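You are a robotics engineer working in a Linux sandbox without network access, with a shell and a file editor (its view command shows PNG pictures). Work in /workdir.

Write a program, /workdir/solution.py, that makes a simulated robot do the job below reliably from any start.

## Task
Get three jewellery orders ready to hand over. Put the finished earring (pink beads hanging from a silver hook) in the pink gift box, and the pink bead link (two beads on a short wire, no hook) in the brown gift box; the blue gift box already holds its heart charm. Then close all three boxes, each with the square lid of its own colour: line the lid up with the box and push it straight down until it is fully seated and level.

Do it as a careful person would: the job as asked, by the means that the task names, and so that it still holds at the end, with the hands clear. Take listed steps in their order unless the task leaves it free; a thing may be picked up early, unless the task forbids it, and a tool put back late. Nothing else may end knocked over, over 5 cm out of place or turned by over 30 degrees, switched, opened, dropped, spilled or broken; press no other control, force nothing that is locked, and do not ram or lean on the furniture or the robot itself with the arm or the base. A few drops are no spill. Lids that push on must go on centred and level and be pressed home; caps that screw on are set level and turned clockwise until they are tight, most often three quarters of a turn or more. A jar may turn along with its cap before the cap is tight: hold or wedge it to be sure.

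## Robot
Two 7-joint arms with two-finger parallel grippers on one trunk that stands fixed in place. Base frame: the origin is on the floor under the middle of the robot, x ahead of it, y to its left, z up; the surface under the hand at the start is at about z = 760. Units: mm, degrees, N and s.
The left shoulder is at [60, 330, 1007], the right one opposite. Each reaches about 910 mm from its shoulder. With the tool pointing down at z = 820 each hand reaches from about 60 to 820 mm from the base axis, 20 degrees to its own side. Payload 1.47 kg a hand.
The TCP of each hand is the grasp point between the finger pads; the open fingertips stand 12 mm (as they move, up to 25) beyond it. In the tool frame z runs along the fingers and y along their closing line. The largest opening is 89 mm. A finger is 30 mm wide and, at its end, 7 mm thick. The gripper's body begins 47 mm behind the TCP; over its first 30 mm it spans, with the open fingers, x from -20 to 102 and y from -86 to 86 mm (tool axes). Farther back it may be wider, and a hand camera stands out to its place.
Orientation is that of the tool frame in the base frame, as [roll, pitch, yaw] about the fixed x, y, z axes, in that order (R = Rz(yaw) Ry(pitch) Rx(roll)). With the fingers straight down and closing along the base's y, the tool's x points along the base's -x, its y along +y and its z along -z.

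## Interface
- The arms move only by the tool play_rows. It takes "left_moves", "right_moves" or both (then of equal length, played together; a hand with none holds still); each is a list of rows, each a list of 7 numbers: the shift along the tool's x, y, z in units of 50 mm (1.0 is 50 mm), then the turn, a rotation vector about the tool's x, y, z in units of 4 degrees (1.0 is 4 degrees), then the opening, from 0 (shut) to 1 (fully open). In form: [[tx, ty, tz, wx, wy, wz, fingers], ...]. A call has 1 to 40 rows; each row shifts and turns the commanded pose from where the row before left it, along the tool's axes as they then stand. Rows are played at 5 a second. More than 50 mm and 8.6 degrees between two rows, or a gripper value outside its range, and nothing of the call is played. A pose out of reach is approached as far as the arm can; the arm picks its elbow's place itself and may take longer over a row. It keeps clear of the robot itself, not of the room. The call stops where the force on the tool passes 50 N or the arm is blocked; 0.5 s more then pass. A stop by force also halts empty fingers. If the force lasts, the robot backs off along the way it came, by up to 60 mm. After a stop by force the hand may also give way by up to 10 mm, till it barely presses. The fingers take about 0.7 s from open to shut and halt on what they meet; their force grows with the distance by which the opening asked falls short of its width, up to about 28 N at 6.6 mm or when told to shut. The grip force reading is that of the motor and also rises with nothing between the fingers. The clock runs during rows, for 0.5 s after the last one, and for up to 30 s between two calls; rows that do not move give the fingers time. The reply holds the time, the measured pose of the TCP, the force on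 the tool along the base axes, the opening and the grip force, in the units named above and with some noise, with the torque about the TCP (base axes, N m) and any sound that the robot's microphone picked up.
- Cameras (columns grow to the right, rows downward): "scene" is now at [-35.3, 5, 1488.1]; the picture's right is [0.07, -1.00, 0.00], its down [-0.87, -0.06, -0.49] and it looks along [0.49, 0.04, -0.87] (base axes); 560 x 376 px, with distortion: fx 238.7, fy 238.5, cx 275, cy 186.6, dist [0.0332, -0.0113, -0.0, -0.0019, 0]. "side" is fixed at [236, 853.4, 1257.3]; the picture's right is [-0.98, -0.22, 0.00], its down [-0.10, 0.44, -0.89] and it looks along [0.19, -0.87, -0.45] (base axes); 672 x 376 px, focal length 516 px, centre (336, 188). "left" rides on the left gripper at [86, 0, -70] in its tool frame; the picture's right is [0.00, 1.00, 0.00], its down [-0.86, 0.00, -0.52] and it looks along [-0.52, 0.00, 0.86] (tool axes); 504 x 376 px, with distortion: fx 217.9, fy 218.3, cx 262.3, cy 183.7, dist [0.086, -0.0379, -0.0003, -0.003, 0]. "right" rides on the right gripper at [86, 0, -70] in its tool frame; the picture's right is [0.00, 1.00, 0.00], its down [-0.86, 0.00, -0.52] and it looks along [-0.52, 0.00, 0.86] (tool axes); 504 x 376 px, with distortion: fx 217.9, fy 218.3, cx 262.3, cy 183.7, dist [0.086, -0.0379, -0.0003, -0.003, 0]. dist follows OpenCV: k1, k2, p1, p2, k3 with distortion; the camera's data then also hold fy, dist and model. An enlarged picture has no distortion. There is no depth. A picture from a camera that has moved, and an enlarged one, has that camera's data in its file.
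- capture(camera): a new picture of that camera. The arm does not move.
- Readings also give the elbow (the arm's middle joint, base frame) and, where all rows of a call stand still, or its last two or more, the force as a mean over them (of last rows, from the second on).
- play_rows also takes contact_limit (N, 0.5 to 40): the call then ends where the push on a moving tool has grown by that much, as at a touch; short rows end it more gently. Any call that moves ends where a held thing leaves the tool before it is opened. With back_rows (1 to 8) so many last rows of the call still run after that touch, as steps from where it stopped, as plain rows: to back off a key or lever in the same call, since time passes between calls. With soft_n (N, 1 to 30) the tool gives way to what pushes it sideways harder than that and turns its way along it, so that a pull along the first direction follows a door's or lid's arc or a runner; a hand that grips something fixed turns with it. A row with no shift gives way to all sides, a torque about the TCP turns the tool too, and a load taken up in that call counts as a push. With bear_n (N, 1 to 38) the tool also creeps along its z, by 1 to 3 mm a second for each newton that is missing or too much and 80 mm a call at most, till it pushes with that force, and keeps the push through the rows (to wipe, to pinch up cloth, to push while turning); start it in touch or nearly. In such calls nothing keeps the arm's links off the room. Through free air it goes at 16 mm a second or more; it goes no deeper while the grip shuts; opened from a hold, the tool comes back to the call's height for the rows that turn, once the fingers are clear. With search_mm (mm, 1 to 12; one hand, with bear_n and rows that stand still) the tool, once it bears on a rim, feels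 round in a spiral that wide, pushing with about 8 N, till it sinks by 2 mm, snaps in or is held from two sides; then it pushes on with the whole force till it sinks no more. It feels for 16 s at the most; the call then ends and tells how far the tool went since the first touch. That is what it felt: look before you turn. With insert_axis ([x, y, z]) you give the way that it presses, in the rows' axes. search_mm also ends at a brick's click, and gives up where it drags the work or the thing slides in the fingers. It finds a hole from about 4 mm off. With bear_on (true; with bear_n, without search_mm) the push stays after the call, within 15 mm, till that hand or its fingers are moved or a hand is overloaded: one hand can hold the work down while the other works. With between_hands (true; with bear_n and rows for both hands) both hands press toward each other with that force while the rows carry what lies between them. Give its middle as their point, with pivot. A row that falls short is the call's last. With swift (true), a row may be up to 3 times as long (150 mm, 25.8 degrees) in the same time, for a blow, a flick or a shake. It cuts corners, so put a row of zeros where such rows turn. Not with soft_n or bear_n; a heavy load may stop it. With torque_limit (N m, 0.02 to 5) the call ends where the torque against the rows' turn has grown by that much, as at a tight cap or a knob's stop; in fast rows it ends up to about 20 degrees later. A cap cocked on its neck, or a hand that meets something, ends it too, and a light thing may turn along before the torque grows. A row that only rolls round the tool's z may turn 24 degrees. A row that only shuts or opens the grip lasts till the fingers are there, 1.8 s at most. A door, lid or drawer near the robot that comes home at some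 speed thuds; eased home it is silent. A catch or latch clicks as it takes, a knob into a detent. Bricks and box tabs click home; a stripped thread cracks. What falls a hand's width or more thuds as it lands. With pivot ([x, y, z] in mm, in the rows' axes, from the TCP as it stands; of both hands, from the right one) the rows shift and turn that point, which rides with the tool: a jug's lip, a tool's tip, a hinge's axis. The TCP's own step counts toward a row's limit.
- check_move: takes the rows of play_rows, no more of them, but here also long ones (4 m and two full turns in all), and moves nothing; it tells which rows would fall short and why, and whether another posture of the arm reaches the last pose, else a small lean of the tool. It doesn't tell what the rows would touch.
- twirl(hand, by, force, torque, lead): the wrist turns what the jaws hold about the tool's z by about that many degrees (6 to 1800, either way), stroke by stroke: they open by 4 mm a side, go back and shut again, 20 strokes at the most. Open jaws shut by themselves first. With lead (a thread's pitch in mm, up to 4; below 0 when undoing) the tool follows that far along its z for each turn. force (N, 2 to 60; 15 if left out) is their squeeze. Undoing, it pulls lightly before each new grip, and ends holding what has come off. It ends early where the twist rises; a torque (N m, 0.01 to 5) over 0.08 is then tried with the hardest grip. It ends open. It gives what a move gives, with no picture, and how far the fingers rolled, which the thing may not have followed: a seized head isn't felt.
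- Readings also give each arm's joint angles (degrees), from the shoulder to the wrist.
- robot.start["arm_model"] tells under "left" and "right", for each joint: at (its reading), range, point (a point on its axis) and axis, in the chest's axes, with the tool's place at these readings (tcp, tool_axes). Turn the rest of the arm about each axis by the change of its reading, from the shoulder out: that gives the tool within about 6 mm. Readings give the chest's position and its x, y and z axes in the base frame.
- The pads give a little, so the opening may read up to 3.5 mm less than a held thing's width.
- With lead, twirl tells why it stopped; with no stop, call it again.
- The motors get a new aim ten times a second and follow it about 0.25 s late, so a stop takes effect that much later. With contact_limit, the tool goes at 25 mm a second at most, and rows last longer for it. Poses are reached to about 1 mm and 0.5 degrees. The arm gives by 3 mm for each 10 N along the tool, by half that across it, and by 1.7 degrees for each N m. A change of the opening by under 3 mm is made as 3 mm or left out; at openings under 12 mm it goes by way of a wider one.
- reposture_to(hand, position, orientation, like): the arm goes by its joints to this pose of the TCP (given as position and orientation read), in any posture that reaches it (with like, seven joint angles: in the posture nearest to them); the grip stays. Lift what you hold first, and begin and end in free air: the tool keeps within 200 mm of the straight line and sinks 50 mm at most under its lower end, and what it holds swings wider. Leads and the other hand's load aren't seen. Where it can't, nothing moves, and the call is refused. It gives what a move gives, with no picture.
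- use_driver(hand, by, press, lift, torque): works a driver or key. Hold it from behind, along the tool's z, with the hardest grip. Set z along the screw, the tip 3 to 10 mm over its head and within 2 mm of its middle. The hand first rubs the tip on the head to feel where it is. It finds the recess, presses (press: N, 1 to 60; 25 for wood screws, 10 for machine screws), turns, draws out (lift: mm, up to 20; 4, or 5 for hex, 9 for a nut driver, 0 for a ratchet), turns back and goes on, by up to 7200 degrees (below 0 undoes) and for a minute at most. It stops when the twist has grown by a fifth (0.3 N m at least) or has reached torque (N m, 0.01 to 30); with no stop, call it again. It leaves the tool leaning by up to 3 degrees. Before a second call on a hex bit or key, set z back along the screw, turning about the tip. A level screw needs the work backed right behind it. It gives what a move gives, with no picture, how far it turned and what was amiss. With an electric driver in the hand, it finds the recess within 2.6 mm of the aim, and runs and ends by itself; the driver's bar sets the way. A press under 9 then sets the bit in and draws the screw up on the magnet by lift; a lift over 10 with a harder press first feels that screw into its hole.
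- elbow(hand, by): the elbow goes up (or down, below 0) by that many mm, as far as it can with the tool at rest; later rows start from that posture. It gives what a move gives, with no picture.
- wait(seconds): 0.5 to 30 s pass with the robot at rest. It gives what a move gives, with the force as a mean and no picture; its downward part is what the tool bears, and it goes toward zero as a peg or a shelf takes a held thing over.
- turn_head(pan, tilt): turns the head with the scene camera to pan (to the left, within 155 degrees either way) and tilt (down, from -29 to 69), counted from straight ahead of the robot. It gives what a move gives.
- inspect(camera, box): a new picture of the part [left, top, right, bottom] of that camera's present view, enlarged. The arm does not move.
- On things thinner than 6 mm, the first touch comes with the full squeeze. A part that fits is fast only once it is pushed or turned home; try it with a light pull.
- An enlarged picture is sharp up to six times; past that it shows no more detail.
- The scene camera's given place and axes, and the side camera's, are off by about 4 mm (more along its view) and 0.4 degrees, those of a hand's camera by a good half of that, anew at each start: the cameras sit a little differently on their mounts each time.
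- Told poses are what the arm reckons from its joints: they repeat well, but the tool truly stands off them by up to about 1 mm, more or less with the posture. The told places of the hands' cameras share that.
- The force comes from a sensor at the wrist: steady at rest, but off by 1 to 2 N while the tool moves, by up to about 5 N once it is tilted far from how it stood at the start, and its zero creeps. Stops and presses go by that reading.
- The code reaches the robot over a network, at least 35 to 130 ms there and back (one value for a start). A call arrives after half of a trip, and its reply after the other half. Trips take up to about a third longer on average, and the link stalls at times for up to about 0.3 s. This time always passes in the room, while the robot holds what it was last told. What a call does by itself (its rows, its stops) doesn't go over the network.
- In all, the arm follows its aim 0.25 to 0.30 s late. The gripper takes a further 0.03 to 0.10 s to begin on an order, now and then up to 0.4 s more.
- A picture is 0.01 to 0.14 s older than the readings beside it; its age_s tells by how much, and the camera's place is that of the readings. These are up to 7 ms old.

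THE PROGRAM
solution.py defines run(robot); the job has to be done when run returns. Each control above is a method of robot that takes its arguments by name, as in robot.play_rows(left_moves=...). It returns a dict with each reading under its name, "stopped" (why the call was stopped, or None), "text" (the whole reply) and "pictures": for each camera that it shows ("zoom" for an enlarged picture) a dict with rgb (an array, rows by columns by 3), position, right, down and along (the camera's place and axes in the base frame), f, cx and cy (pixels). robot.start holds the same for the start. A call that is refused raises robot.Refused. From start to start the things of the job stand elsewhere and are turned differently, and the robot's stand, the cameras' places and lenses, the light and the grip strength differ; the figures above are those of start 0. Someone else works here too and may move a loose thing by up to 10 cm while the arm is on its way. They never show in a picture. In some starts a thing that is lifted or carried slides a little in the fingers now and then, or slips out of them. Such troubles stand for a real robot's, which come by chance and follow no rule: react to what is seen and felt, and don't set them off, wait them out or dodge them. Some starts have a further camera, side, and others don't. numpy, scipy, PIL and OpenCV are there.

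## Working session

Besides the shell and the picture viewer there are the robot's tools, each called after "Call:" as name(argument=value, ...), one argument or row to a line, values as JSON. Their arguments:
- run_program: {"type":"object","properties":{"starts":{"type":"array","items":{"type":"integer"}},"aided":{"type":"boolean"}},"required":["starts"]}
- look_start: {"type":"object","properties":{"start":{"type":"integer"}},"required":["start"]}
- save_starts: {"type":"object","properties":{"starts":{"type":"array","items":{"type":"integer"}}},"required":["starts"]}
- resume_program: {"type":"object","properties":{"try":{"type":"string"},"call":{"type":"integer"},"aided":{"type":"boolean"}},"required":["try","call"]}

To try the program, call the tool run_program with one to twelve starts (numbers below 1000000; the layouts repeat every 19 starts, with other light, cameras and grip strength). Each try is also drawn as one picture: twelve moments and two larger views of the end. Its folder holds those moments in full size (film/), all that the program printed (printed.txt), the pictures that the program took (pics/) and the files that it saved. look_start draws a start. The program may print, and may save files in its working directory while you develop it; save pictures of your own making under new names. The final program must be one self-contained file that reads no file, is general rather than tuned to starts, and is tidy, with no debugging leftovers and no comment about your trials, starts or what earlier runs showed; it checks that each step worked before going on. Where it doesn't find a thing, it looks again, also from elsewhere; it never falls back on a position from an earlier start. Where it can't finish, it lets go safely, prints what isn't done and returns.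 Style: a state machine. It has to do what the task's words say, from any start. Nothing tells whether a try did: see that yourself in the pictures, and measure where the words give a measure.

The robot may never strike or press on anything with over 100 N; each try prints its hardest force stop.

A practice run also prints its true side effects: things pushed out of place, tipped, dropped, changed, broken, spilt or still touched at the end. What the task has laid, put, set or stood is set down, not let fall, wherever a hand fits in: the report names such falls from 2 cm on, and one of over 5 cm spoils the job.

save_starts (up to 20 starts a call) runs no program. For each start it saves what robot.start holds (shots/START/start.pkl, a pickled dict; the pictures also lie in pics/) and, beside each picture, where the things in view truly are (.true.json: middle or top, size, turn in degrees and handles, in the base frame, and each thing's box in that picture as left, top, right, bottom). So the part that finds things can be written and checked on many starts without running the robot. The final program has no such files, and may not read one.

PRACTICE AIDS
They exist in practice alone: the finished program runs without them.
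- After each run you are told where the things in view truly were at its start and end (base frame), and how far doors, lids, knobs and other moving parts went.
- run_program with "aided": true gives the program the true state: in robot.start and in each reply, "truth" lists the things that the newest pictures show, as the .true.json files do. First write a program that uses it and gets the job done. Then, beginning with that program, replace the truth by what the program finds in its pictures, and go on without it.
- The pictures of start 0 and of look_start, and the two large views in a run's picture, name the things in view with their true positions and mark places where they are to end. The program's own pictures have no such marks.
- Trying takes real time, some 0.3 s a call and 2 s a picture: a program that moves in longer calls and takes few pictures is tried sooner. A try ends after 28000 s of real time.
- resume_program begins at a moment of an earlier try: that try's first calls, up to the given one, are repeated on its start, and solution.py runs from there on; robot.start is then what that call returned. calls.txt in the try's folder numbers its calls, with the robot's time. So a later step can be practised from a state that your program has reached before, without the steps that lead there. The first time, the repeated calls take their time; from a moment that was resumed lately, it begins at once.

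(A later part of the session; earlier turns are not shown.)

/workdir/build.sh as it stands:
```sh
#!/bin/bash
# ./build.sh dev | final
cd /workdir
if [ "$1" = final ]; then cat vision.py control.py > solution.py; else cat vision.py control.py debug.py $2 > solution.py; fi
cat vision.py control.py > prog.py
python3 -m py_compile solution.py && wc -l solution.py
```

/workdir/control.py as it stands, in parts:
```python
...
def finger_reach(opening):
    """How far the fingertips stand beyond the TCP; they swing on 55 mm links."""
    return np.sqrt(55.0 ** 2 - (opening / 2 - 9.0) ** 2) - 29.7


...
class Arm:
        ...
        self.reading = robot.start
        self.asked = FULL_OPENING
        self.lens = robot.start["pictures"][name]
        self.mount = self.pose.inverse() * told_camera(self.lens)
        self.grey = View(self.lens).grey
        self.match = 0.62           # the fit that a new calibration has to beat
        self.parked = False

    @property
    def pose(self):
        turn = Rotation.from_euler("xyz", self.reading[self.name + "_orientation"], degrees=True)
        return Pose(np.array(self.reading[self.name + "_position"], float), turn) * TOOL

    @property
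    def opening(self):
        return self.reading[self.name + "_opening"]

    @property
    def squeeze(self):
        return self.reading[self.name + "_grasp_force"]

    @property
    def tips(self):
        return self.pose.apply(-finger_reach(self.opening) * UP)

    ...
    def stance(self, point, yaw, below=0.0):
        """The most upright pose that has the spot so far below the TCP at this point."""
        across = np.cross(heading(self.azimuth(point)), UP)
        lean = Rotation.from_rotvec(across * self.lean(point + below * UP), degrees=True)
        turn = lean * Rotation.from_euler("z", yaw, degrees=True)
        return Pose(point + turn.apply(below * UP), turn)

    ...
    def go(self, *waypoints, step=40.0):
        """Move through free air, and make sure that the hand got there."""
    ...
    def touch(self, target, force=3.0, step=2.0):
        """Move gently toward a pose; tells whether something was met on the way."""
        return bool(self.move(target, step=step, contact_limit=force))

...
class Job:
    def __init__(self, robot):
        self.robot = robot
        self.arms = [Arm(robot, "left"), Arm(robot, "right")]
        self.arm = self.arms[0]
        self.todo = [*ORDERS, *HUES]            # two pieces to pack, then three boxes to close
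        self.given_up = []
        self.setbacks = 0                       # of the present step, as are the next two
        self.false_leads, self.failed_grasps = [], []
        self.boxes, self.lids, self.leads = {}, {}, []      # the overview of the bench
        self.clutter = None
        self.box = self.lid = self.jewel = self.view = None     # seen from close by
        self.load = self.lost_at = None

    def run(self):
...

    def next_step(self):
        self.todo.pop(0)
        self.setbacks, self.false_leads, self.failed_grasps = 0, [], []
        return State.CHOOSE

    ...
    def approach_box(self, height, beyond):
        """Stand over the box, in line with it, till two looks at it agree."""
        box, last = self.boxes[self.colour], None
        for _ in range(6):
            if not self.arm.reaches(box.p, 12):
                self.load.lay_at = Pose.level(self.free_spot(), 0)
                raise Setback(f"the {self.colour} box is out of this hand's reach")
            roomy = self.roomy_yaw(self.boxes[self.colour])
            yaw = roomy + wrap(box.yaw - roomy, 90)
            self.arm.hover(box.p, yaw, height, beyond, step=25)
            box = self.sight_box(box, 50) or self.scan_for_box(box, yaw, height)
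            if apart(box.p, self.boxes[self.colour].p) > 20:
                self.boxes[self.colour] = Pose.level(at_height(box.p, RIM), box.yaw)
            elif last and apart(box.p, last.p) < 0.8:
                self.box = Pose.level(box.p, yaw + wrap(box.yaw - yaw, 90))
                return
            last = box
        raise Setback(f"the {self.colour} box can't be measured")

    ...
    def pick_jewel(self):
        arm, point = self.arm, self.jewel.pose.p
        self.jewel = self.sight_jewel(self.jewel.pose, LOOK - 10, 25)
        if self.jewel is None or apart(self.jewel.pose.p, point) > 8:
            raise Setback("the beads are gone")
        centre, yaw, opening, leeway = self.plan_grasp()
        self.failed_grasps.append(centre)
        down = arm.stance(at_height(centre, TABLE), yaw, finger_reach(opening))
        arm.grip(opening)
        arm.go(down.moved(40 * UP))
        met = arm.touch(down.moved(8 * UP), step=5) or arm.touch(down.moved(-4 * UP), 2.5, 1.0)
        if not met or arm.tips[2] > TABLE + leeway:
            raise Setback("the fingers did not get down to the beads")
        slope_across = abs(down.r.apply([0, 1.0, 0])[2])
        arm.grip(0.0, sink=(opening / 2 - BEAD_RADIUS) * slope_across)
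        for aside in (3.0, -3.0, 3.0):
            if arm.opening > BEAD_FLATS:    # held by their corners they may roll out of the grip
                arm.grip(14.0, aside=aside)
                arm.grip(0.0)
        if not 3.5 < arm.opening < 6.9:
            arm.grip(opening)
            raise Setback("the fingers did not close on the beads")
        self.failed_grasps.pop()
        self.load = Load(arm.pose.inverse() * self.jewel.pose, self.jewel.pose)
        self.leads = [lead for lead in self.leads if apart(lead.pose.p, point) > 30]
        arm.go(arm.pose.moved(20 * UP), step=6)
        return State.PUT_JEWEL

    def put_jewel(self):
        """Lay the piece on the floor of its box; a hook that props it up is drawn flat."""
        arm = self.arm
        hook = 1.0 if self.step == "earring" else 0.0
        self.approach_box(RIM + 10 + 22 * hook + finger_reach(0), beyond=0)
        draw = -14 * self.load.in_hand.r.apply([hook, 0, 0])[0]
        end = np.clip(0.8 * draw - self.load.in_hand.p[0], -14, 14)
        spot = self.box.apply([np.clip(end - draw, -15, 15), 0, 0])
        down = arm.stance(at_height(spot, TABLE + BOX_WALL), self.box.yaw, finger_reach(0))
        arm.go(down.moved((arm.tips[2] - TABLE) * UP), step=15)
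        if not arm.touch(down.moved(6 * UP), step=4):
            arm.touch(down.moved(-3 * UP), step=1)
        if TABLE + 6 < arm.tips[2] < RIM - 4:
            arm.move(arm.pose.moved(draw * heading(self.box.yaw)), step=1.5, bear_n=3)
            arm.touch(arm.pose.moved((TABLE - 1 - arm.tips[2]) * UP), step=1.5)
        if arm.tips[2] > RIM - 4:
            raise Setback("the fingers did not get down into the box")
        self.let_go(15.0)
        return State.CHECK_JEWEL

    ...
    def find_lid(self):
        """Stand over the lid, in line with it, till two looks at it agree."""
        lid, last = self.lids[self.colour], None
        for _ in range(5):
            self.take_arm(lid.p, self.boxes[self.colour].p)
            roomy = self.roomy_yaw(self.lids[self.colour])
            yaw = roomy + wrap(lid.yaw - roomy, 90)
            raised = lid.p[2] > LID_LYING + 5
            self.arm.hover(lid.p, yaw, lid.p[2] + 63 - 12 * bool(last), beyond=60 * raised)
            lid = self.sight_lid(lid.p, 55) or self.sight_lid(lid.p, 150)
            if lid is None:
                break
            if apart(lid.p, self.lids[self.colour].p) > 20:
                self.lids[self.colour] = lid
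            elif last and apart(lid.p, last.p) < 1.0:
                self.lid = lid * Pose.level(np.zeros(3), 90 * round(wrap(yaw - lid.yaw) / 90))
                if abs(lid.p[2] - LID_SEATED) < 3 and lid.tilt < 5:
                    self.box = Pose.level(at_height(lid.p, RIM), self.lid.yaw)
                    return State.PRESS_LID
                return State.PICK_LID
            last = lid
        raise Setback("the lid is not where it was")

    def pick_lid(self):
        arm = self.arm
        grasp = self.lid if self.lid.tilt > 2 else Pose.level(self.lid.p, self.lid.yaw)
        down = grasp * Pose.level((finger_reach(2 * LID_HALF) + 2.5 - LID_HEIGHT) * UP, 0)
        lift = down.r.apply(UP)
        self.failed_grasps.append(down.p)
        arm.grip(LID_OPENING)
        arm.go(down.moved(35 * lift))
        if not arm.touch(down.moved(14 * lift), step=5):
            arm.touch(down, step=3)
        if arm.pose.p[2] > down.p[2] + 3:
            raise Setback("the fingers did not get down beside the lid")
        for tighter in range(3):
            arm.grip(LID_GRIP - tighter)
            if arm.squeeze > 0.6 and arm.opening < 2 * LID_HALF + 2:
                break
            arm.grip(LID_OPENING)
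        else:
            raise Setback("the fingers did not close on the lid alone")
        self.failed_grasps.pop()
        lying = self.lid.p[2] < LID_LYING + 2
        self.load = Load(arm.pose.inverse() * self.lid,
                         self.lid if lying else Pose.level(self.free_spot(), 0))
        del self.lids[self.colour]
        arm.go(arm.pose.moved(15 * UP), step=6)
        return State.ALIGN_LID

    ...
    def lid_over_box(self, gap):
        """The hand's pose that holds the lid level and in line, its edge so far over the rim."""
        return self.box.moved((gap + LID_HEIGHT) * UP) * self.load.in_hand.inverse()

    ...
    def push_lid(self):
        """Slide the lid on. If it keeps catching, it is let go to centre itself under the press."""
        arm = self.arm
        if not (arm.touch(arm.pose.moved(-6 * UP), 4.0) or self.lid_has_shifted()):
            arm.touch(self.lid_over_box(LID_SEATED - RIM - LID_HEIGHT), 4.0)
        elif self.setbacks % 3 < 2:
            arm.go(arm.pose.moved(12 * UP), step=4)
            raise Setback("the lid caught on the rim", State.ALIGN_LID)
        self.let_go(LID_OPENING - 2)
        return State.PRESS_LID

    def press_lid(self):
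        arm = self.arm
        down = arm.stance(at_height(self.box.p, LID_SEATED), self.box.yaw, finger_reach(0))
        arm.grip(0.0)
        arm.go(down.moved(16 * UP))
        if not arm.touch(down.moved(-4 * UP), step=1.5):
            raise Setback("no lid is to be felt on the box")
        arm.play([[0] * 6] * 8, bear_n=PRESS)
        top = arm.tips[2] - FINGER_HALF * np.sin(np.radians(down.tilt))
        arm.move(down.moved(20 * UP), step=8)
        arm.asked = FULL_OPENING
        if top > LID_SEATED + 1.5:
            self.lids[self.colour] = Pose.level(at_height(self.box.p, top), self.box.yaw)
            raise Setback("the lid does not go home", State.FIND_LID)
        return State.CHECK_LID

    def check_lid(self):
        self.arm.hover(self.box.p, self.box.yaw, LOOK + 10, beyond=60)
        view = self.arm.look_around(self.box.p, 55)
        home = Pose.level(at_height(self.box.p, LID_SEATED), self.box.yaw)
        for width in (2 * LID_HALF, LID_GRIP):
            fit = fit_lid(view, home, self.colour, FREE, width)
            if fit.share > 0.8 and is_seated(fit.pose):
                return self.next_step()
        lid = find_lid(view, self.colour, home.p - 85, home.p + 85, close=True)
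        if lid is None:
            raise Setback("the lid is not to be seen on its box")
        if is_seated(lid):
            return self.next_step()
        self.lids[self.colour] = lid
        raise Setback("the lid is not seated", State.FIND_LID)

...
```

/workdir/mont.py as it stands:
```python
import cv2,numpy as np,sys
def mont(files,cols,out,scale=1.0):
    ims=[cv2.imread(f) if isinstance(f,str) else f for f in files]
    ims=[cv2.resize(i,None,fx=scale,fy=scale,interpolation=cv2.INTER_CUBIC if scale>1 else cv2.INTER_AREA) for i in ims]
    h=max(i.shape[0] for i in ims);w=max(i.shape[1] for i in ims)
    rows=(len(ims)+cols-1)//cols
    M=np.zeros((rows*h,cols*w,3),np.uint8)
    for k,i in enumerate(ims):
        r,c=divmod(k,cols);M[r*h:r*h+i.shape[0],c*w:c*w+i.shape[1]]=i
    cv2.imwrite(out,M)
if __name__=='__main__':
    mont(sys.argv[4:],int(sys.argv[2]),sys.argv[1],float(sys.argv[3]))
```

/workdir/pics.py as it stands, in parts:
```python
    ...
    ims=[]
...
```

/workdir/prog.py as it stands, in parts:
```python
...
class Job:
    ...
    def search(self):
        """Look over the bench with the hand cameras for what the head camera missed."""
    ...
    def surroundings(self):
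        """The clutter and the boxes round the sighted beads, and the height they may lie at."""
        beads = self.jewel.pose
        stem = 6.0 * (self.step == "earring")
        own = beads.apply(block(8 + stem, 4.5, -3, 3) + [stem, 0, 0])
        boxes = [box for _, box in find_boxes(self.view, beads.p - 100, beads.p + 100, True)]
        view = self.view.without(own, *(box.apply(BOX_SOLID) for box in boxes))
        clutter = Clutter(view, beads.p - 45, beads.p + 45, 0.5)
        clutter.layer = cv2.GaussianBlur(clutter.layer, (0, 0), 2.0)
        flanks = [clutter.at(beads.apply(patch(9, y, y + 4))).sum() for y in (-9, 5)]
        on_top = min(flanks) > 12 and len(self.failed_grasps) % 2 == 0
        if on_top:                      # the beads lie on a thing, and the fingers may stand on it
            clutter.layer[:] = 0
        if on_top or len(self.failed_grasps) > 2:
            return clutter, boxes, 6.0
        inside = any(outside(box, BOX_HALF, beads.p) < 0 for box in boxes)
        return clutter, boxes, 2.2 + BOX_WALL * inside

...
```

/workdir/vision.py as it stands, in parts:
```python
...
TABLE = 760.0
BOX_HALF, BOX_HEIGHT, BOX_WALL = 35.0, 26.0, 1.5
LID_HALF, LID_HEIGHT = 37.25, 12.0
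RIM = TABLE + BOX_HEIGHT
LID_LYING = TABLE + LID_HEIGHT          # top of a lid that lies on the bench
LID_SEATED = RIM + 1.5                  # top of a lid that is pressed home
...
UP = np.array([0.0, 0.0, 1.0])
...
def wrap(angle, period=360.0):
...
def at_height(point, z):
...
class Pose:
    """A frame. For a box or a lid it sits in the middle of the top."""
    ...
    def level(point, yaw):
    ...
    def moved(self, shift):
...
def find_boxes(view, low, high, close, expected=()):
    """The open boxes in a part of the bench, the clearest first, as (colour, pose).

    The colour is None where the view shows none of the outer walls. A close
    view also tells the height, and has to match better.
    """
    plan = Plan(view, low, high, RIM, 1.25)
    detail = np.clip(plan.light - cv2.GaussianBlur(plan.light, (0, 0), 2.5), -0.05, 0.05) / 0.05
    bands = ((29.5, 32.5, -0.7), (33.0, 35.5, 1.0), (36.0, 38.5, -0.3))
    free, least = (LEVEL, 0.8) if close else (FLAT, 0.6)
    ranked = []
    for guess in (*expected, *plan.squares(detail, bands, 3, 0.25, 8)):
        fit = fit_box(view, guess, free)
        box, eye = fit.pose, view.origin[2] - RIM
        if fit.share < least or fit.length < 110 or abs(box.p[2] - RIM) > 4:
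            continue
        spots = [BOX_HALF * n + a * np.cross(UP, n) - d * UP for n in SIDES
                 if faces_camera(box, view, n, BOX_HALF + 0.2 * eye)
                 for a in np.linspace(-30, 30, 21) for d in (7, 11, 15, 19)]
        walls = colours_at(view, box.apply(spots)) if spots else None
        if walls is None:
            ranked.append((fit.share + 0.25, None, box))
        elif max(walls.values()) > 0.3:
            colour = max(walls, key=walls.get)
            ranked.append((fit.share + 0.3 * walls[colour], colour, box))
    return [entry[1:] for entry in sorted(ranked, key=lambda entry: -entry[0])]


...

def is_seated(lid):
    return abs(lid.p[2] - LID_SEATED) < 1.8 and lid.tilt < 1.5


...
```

View /workdir/runs/041_start143/film.png

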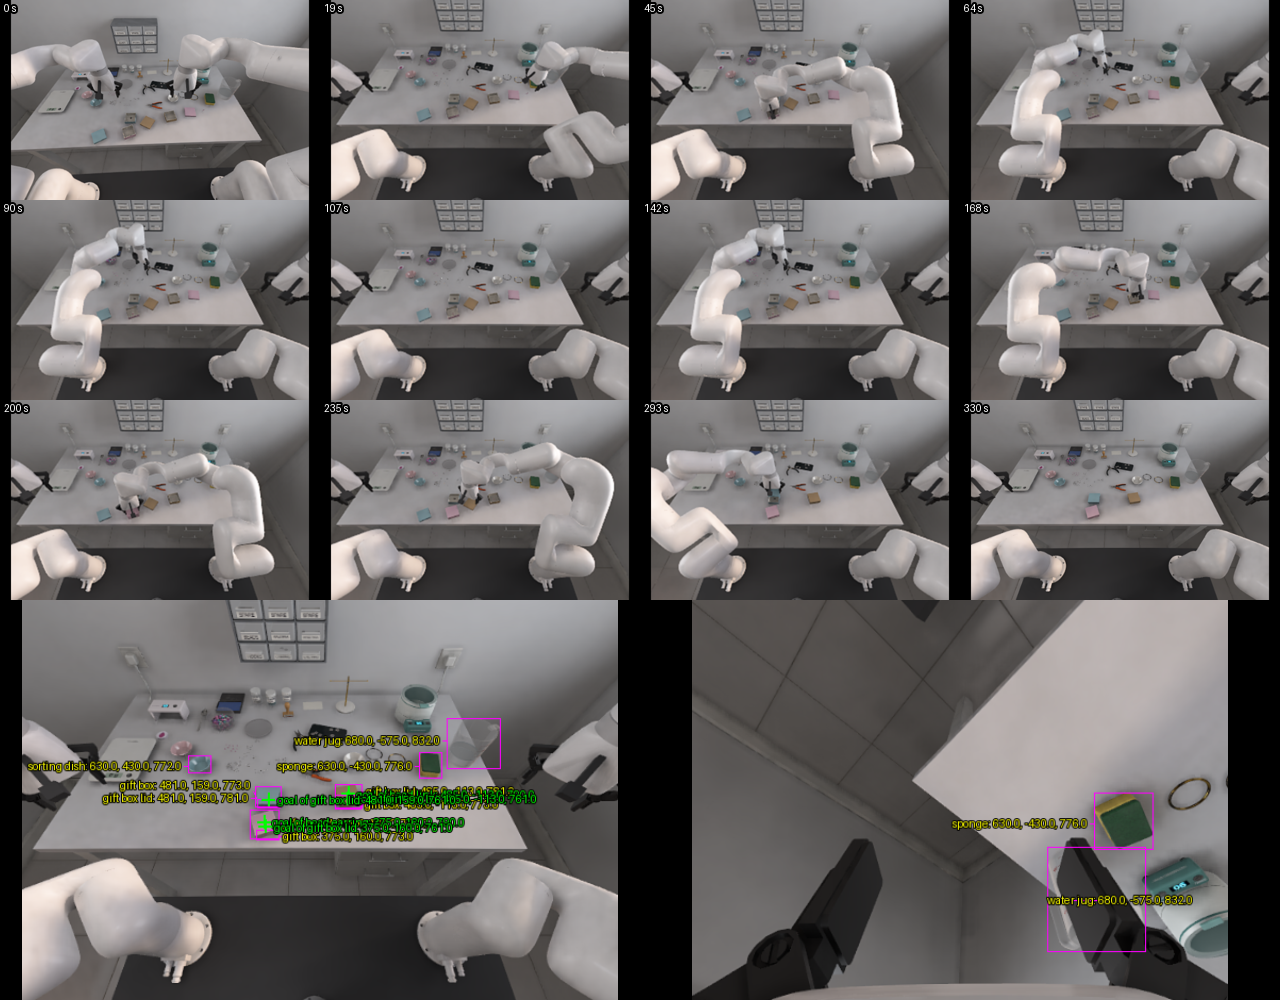

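```bash
cd /workdir && grep -E "^== (pick|put|press|push)|stopped in|bear_n|mount" runs/041_start143/log.txt | cut -c1-165; sed -n 145,162p runs/041_start143/log.txt | cut -c1-200;  python3 pics.py 2 1.0 041_start143 14 15
```

```text
    mount right 0.9 [-86.04   0.59  70.67]
== pick_jewel ['earring']
     27.6 play r n=12 {'contact_limit': 2.5} pos=[539.7, -362.3, 785.2] rpy=[-0.1, 0.0, -65.6] F=[0.0, 0.0, 0.4] T=[0.01, 0.0, 0.0] op=17.7/0.1 j=-67,44,68,122,-54,5
== put_jewel ['earring']
     47.6 play r n=9 {'contact_limit': 3.0} pos=[376.1, 161.2, 785.9] rpy=[0.0, -0.2, 19.5] F=[0.0, -0.5, 0.5] T=[0.05, 0.0, 0.0] op=5.7/27.0 j=8,60,65,96,-59,66,-10
    mount left 0.88 [-83.26  -1.05  71.01]
== pick_jewel ['link']
     72.0 play l n=12 {'contact_limit': 2.5} pos=[730.2, 123.6, 789.5] rpy=[0.0, 0.0, 133.6] F=[-0.3, 0.0, 0.6] T=[0.05, -0.01, 0.01] op=17.7/0.1 j=-1,67,40,52,-38,7
== pick_jewel ['link']
     99.3 play l n=12 {'contact_limit': 2.5} pos=[733.6, 120.2, 789.3] rpy=[0.2, 0.1, 133.0] F=[-0.1, -0.2, 0.6] T=[0.07, 0.02, 0.01] op=17.7/0.0 j=1,68,39,49,-38,73
== pick_jewel ['link']
    124.7 play l n=13 {'contact_limit': 2.5} pos=[726.2, 127.4, 789.2] rpy=[-0.1, -0.2, 133.0] F=[-0.3, -0.2, 0.3] T=[0.04, -0.01, 0.01] op=18.5/0.1 j=-3,66,41,55,-3
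== pick_jewel ['link']
    152.0 play l n=12 {'contact_limit': 2.5} pos=[737.0, 116.3, 789.2] rpy=[0.2, -0.2, 133.1] F=[-0.4, -0.3, 0.3] T=[0.06, -0.01, 0.0] op=17.7/0.1 j=2,70,40,46,-39,7
== put_jewel ['link']
    165.1 play l n=8 {'contact_limit': 3.0} pos=[477.1, -114.2, 789.6] rpy=[-0.4, -0.1, 11.8] F=[-0.6, -0.1, 1.4] T=[0.06, -0.03, 0.0] op=6.0/27.0 j=4,59,60,88,-54,6
== pick_lid ['pink']
== push_lid ['pink']
== press_lid ['pink']
    226.6 play r n=14 {'contact_limit': 3.0} pos=[375.4, 161.4, 811.8] rpy=[0.2, 0.2, 20.0] F=[-0.3, 0.0, 0.5] T=[-0.01, -0.05, 0.0] op=0.0/22.0 j=10,54,63,96,-53,65
    228.8 play r n=8 {'bear_n': 12.0} pos=[376.0, 162.7, 810.7] rpy=[-0.2, 0.4, 20.1] F=[-0.8, -2.5, 12.4] T=[-0.06, 0.1, 0.01] op=0.0/22.3 j=10,54,63,96,-53,64,-112
== pick_lid ['brown']
== push_lid ['brown']
== press_lid ['brown']
    265.3 play r n=14 {'contact_limit': 3.0} pos=[485.3, -111.9, 811.8] rpy=[0.1, 0.0, -78.3] F=[-0.3, -0.2, 0.7] T=[0.03, -0.02, 0.01] op=0.0/21.7 j=-28,27,57,124,-
    267.5 play r n=8 {'bear_n': 12.0} pos=[486.0, -111.5, 810.8] rpy=[-0.2, 0.0, -78.3] F=[-2.9, -1.5, 12.4] T=[-0.01, 0.07, 0.01] op=0.0/21.9 j=-28,27,57,124,-33,45
== pick_lid ['blue']
== push_lid ['blue']
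== press_lid ['blue']
    308.5 play l n=13 {'contact_limit': 3.0} pos=[482.5, 160.1, 812.8] rpy=[-0.1, 0.1, 0.1] F=[-0.7, 0.0, 1.1] T=[0.07, -0.03, 0.0] op=0.0/21.9 j=-52,51,81,126,-60,6
    310.7 play l n=8 {'bear_n': 12.0} pos=[483.5, 160.0, 812.0] rpy=[0.0, 0.4, 0.1] F=[-2.0, 1.2, 11.8] T=[0.1, 0.03, 0.01] op=0.0/21.8 j=-52,50,81,126,-60,62,-117 
== press_lid ['blue']
    321.1 play l n=14 {'contact_limit': 3.0} pos=[484.2, 160.8, 812.9] rpy=[-0.1, 0.2, -0.4] F=[-0.1, -0.3, -0.2] T=[0.06, 0.0, 0.0] op=0.0/21.9 j=-52,50,81,126,-60,
    323.3 play l n=8 {'bear_n': 12.0} pos=[485.1, 159.9, 812.0] rpy=[-0.1, 0.1, -0.4] F=[-2.0, 1.6, 12.0] T=[0.08, -0.03, 0.01] op=0.0/21.9 j=-52,50,80,126,-60,62,-1
== put_jewel ['link']
    158.8 play l n=18  pos=[482.6, -112.1, 821.1] rpy=[0.1, -0.2, 11.7] F=[-0.2, -0.1, -0.4] T=[0.03, -0.02, 0.0] op=6.0/26.9 j=3,57,63,87,-53,69,-93 
    pic 15 ['look', 'sight_box', '_sight_box']
    sight_box 50 (486.03 -112.51 789.05 | 0.00 0.00 11.46)
    159.9 play l n=1  pos=[485.7, -113.2, 820.3] rpy=[-0.3, -0.2, 11.3] F=[-0.3, -0.2, -0.3] T=[0.04, -0.04, 0.0] op=6.0/27.6 j=4,58,62,86,-53,70,-94 
    pic 16 ['look', 'sight_box', '_sight_box']
    sight_box 50 (486.14 -112.21 789.21 | 0.00 0.00 11.54)
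    160.9 play l n=1  pos=[477.9, -113.7, 821.7] rpy=[0.3, 0.3, 11.3] F=[-0.3, -0.1, -0.2] T=[0.04, -0.04, 0.01] op=6.0/27.4 j=3,56,63,88,-53,68,-93 
    163.1 play l n=8 {'contact_limit': 3.0} pos=[477.0, -113.5, 791.0] rpy=[0.1, -0.3, 11.8] F=[-0.3, -0.1, -0.3] T=[0.03, -0.05, 0.0] op=6.0/27.0 j=4,59,61,89,-54,66,-92 
    165.1 play l n=8 {'contact_limit': 3.0} pos=[477.1, -114.2, 789.6] rpy=[-0.4, -0.1, 11.8] F=[-0.6, -0.1, 1.4] T=[0.06, -0.03, 0.0] op=6.0/27.0 j=4,59,60,88,-54,66,-92 stopped in row 7 (left hand):
    166.3 play l n=2  pos=[477.4, -114.0, 789.9] rpy=[-0.4, -0.1, 11.8] F=[0.1, -0.2, 0.6] T=[0.04, -0.05, 0.0] op=14.8/0.0 j=4,59,60,88,-54,66,-92 
    167.9 play l n=5  pos=[477.0, -113.7, 843.9] rpy=[0.3, 0.3, 11.8] F=[-0.3, -0.2, -0.4] T=[0.05, -0.03, 0.01] op=14.8/0.0 j=3,54,64,88,-51,70,-93 
   box (486.14 -112.21 789.21 | 0.00 0.00 11.54) in_hand None
== check_jewel ['link']
    169.1 play l n=2  pos=[545.0, -100.5, 845.3] rpy=[-0.1, -0.3, 11.5] F=[-0.1, -0.2, -0.5] T=[0.05, -0.02, 0.01] op=88.9/0.0 j=6,59,60,73,-50,75,-103 
    pic 17 ['look', 'check_jewel', 'g']
    jewels [([485.1, -114.7], 11, 0.83, 0)]
== choose ['pink']
```

```bash
cd /workdir && cat > t47.py <<'E'
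import re,glob,sys,numpy as np
rows=[]
for d in sorted(sum((glob.glob('runs/%s_start*'%p) for p in sys.argv[1:]),[])):
    try: L=open(d+'/log.txt').read().split('\n')
    except: continue
    s=int(d.split('start')[1]); state=''; arm=None
    for l in L:
        if l.startswith('=='): state=l.split()[1]
        m=re.match(r'\s+([\d.]+) play (\w) n=(\d+) (\{.*\})? *pos=\[(\S+), (\S+), (\S+)\] rpy=\[(\S+), (\S+), (\S+)\]',l)
        if m:
            arm=m[2]; p=np.array([float(m[i]) for i in (5,6,7)]); lean=np.hypot(float(m[8]),float(m[9]))
            rad=np.hypot(p[0]-60,p[1]-(330 if arm=='l' else -330))
            if state=='pick_jewel' and "2.5" in (m[4] or '') and 'stopped' in l and lean<1: rows.append((s,arm,'bench',rad,p[2]-785.2))
            if state=='press_lid' and "bear_n" in (m[4] or '') and lean<1: rows.append((s,arm,'press',rad,p[2]-810.9))
        m=re.search(r'sight_box 50 \((\S+) (\S+) (\S+) ',l)
        if m: rows.append((s,arm,'rim',rad,float(m[3])-786))
import collections
for kind in ('bench','rim','press'):
    d=collections.defaultdict(list)
    for s,a,k,r,z in rows:
        if k==kind: d[s,a,round(r/20)*20].append(z)
    v=np.array([np.median(x) for x in d.values()])
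    print(kind,len(v),'pct',np.percentile(v,[0,1,5,50,95,99,100]).round(2))
    print('   ',sorted([(k,round(float(np.median(x)),1)) for k,x in d.items() if abs(np.median(x))>1.0]))
E
python3 t47.py 022 023 024 028 032 033 039 041
```

```text
bench 153 pct [-3.   -1.54 -0.8   0.1   1.78  4.07  5.7 ]
    [((7, 'r', 680), 4.0), ((18, 'r', 640), -3.0), ((20, 'l', 540), 4.0), ((26, 'r', 620), -1.4), ((26, 'r', 680), 2.6), ((32, 'r', 540), -1.2), ((32, 'r', 620), -1.3), ((45, 'r', 680), 4.1), ((102, 'r', 620), -1.7), ((102, 'r', 680), 2.5), ((108, 'r', 620), 1.1), ((109, 'l', 440), 1.3), ((121, 'r', 680), 5.7), ((123, 'r', 580), -1.1), ((140, 'r', 680), 4.0), ((143, 'l', 700), 4.0)]
rim 378 pct [-2.24 -1.47 -0.58  0.15  0.66  1.45  3.13]
    [((3, 'l', 540), 1.4), ((26, 'r', 540), -1.4), ((26, 'r', 560), -1.3), ((28, 'l', 660), -2.2), ((32, 'r', 520), -1.4), ((32, 'r', 560), -1.7), ((32, 'r', 580), -1.7), ((77, 'l', 500), 1.5), ((102, 'r', 540), -1.6), ((102, 'r', 560), -1.4), ((110, 'l', 460), 1.5), ((110, 'l', 560), 1.8), ((115, 'r', 560), 1.3), ((123, 'l', 640), -1.0), ((123, 'l', 660), -1.0), ((123, 'r', 580), -1.2), ((137, 'l', 560), 1.4), ((137, 'l', 580), 1.3), ((143, 'l', 500), 1.4), ((143, 'l', 620), 3.1)]
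press 227 pct [-1.6  -1.27 -0.5   0.1   0.7   1.27  1.4 ]
    [((18, 'r', 520), -1.6), ((26, 'r', 520), -1.1), ((32, 'r', 480), -1.2), ((32, 'r', 540), -1.4), ((77, 'l', 400), 1.2), ((77, 'l', 460), 1.3), ((102, 'r', 520), -1.3), ((110, 'l', 520), 1.1), ((115, 'r', 540), 1.3), ((123, 'r', 580), -1.2), ((137, 'l', 520), 1.4), ((143, 'l', 460), 1.1)]
```

```bash
cd /workdir
cat > t48.py <<'E'
import re,glob,sys,numpy as np
F=[];C=[]
for d in sorted(sum((glob.glob('runs/%s_start*'%p) for p in sys.argv[1:]),[])):
    L=open(d+'/log.txt').read().split('\n'); s=int(d.split('start')[1]); state=''; rim=786; first=True
    for l in L:
        if l.startswith('=='): state=l.split()[1]; first=True
        m=re.match(r'   box \((\S+) (\S+) (\S+) ',l)
        if m: rim=float(m[3])
        m=re.match(r"\s+([\d.]+) play (\w) n=8 \{'bear_n.*pos=\[(\S+), (\S+), (\S+)\] rpy=\[(\S+), (\S+), (\S+)\]",l)
        if m and state=='press_lid':
            lean=np.radians(np.hypot(float(m[6]),float(m[7])))
            top=float(m[5])-(np.sqrt(55**2-81)-29.7)*np.cos(lean)-15*np.sin(lean)*(lean>0.015)
            F.append((s,top-787.5,top-rim-1.5))
        m=re.match(r'\s+fit_lid \((\S+) (\S+) (\S+) \| (\S+) (\S+).*share (\S+)',l)
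        if m and state=='check_lid' and first:
            first=False
            if float(m[6])>.8: C.append((s,float(m[3])-787.5,float(m[3])-rim-1.5))
np.set_printoptions(precision=2,suppress=True,linewidth=150)
for n,A in (('felt',F),('seen',C)):
    A=np.array(A); print(n,len(A)); print(np.percentile(A[:,1:],[0,1,5,50,95,99,100],axis=0).T); print(A[np.abs(A[:,2]-np.median(A[:,2]))>1.0])
E
python3 t48.py 024 028 032 033 039 041
```

```text
felt 184
[[-2.56 -2.38 -1.64 -1.06 -0.37  0.14  0.24]
 [-2.02 -2.01 -1.72 -1.25 -0.8  -0.6  -0.15]]
[[102.    -1.46  -0.15]]
seen 184
[[-1.52 -1.33 -0.66  0.14  1.    1.59  1.83]
 [-0.66 -0.53 -0.35  0.    0.4   0.6   0.64]]
[]
```

```bash
cd /workdir && cp control.py control_old6.py && cp vision.py vision_old6.py && python3 - <<'E'
def sub(path, pairs):
    s=open(path).read()
    for a,b in pairs:
        assert s.count(a)==1,(a,s.count(a))
        s=s.replace(a,b)
    open(path,'w').write(s)
sub('vision.py',[
('abs(box.p[2] - RIM) > 4:','abs(box.p[2] - RIM) > 6:'),
('''def is_seated(lid):
    return abs(lid.p[2] - LID_SEATED) < 1.8 and lid.tilt < 1.5
''','''def is_seated(lid, seat):
    return abs(lid.p[2] - seat) < 1.5 and lid.tilt < 1.5
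'''),
])
sub('control.py',[
('''        self.load = self.lost_at = None
''','''        self.rim = RIM                          # its height as the working arm reckons it
        self.load = self.lost_at = None
'''),
('''                self.box = Pose.level(box.p, yaw + wrap(box.yaw - yaw, 90))
                return
''','''                self.box = Pose.level(box.p, yaw + wrap(box.yaw - yaw, 90))
                self.rim = box.p[2]
                return
'''),
('''    def next_step(self):
''','''    @property
    def seat(self):
        return self.rim + BOX_WALL

    def next_step(self):
'''),
('arm.touch(down.moved(-4 * UP), 2.5, 1.0)','arm.touch(down.moved(-7 * UP), 2.5, 1.0)'),
('''        down = arm.stance(at_height(spot, TABLE + BOX_WALL), self.box.yaw, finger_reach(0))
        arm.go(down.moved((arm.tips[2] - TABLE) * UP), step=15)
''','''        floor = self.rim - BOX_HEIGHT + BOX_WALL
        down = arm.stance(at_height(spot, floor), self.box.yaw, finger_reach(0))
        arm.go(down.moved((arm.tips[2] - floor) * UP), step=15)
'''),
('''        if TABLE + 6 < arm.tips[2] < RIM - 4:
''','''        if floor + 4.5 < arm.tips[2] < self.rim - 4:
'''),
('''            arm.touch(arm.pose.moved((TABLE - 1 - arm.tips[2]) * UP), step=1.5)
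        if arm.tips[2] > RIM - 4:
''','''            arm.touch(arm.pose.moved((floor - 2.5 - arm.tips[2]) * UP), step=1.5)
        if arm.tips[2] > self.rim - 4:
'''),
('''                if abs(lid.p[2] - LID_SEATED) < 3 and lid.tilt < 5:
                    self.box = Pose.level(at_height(lid.p, RIM), self.lid.yaw)
''','''                if abs(lid.p[2] - self.seat) < 3 and lid.tilt < 5:
                    self.box = Pose.level(at_height(lid.p, self.rim), self.lid.yaw)
'''),
('''        lying = self.lid.p[2] < LID_LYING + 2
''','''        lying = self.lid.p[2] < LID_LYING + 5
'''),
('''self.lid_over_box(LID_SEATED - RIM - LID_HEIGHT)''','''self.lid_over_box(BOX_WALL - LID_HEIGHT)'''),
('''        down = arm.stance(at_height(self.box.p, LID_SEATED), self.box.yaw, finger_reach(0))
''','''        down = arm.stance(at_height(self.box.p, self.seat), self.box.yaw, finger_reach(0))
'''),
('''        if top > LID_SEATED + 1.5:
''','''        if top > self.seat + 1.0:
'''),
('''        home = Pose.level(at_height(self.box.p, LID_SEATED), self.box.yaw)
''','''        home = Pose.level(at_height(self.box.p, self.seat), self.box.yaw)
'''),
('is_seated(fit.pose):','is_seated(fit.pose, self.seat):'),
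('if is_seated(lid):','if is_seated(lid, self.seat):'),
])
E
grep -n "LID_SEATED\|RIM\b" control.py
```

```text
293:        self.rim = RIM                          # its height as the working arm reckons it
473:                self.boxes[self.colour] = Pose.level(at_height(box.p, RIM), box.yaw)
619:        self.approach_box(RIM + 10 + 22 * hook + finger_reach(0), beyond=0)
724:        self.approach_box(RIM + 14 + LID_HEIGHT - self.load.in_hand.p[2], beyond=40)
784:                      RIM + 45, step=25)
```

```bash
cd /workdir && python3 - <<'E'
s=open('control.py').read()
a="            return clutter, boxes, 6.0\n"
b="            return clutter, boxes, 6.0 + len(self.failed_grasps) / 2\n"
assert s.count(a)==1
open('control.py','w').write(s.replace(a,b))
E
./build.sh dev; awk 'length>100{print FILENAME":"FNR": "length}' vision.py control.py; python3 -m pyflakes prog.py 2>/dev/null
```

```text
1467 solution.py
control.py:219: 101
```

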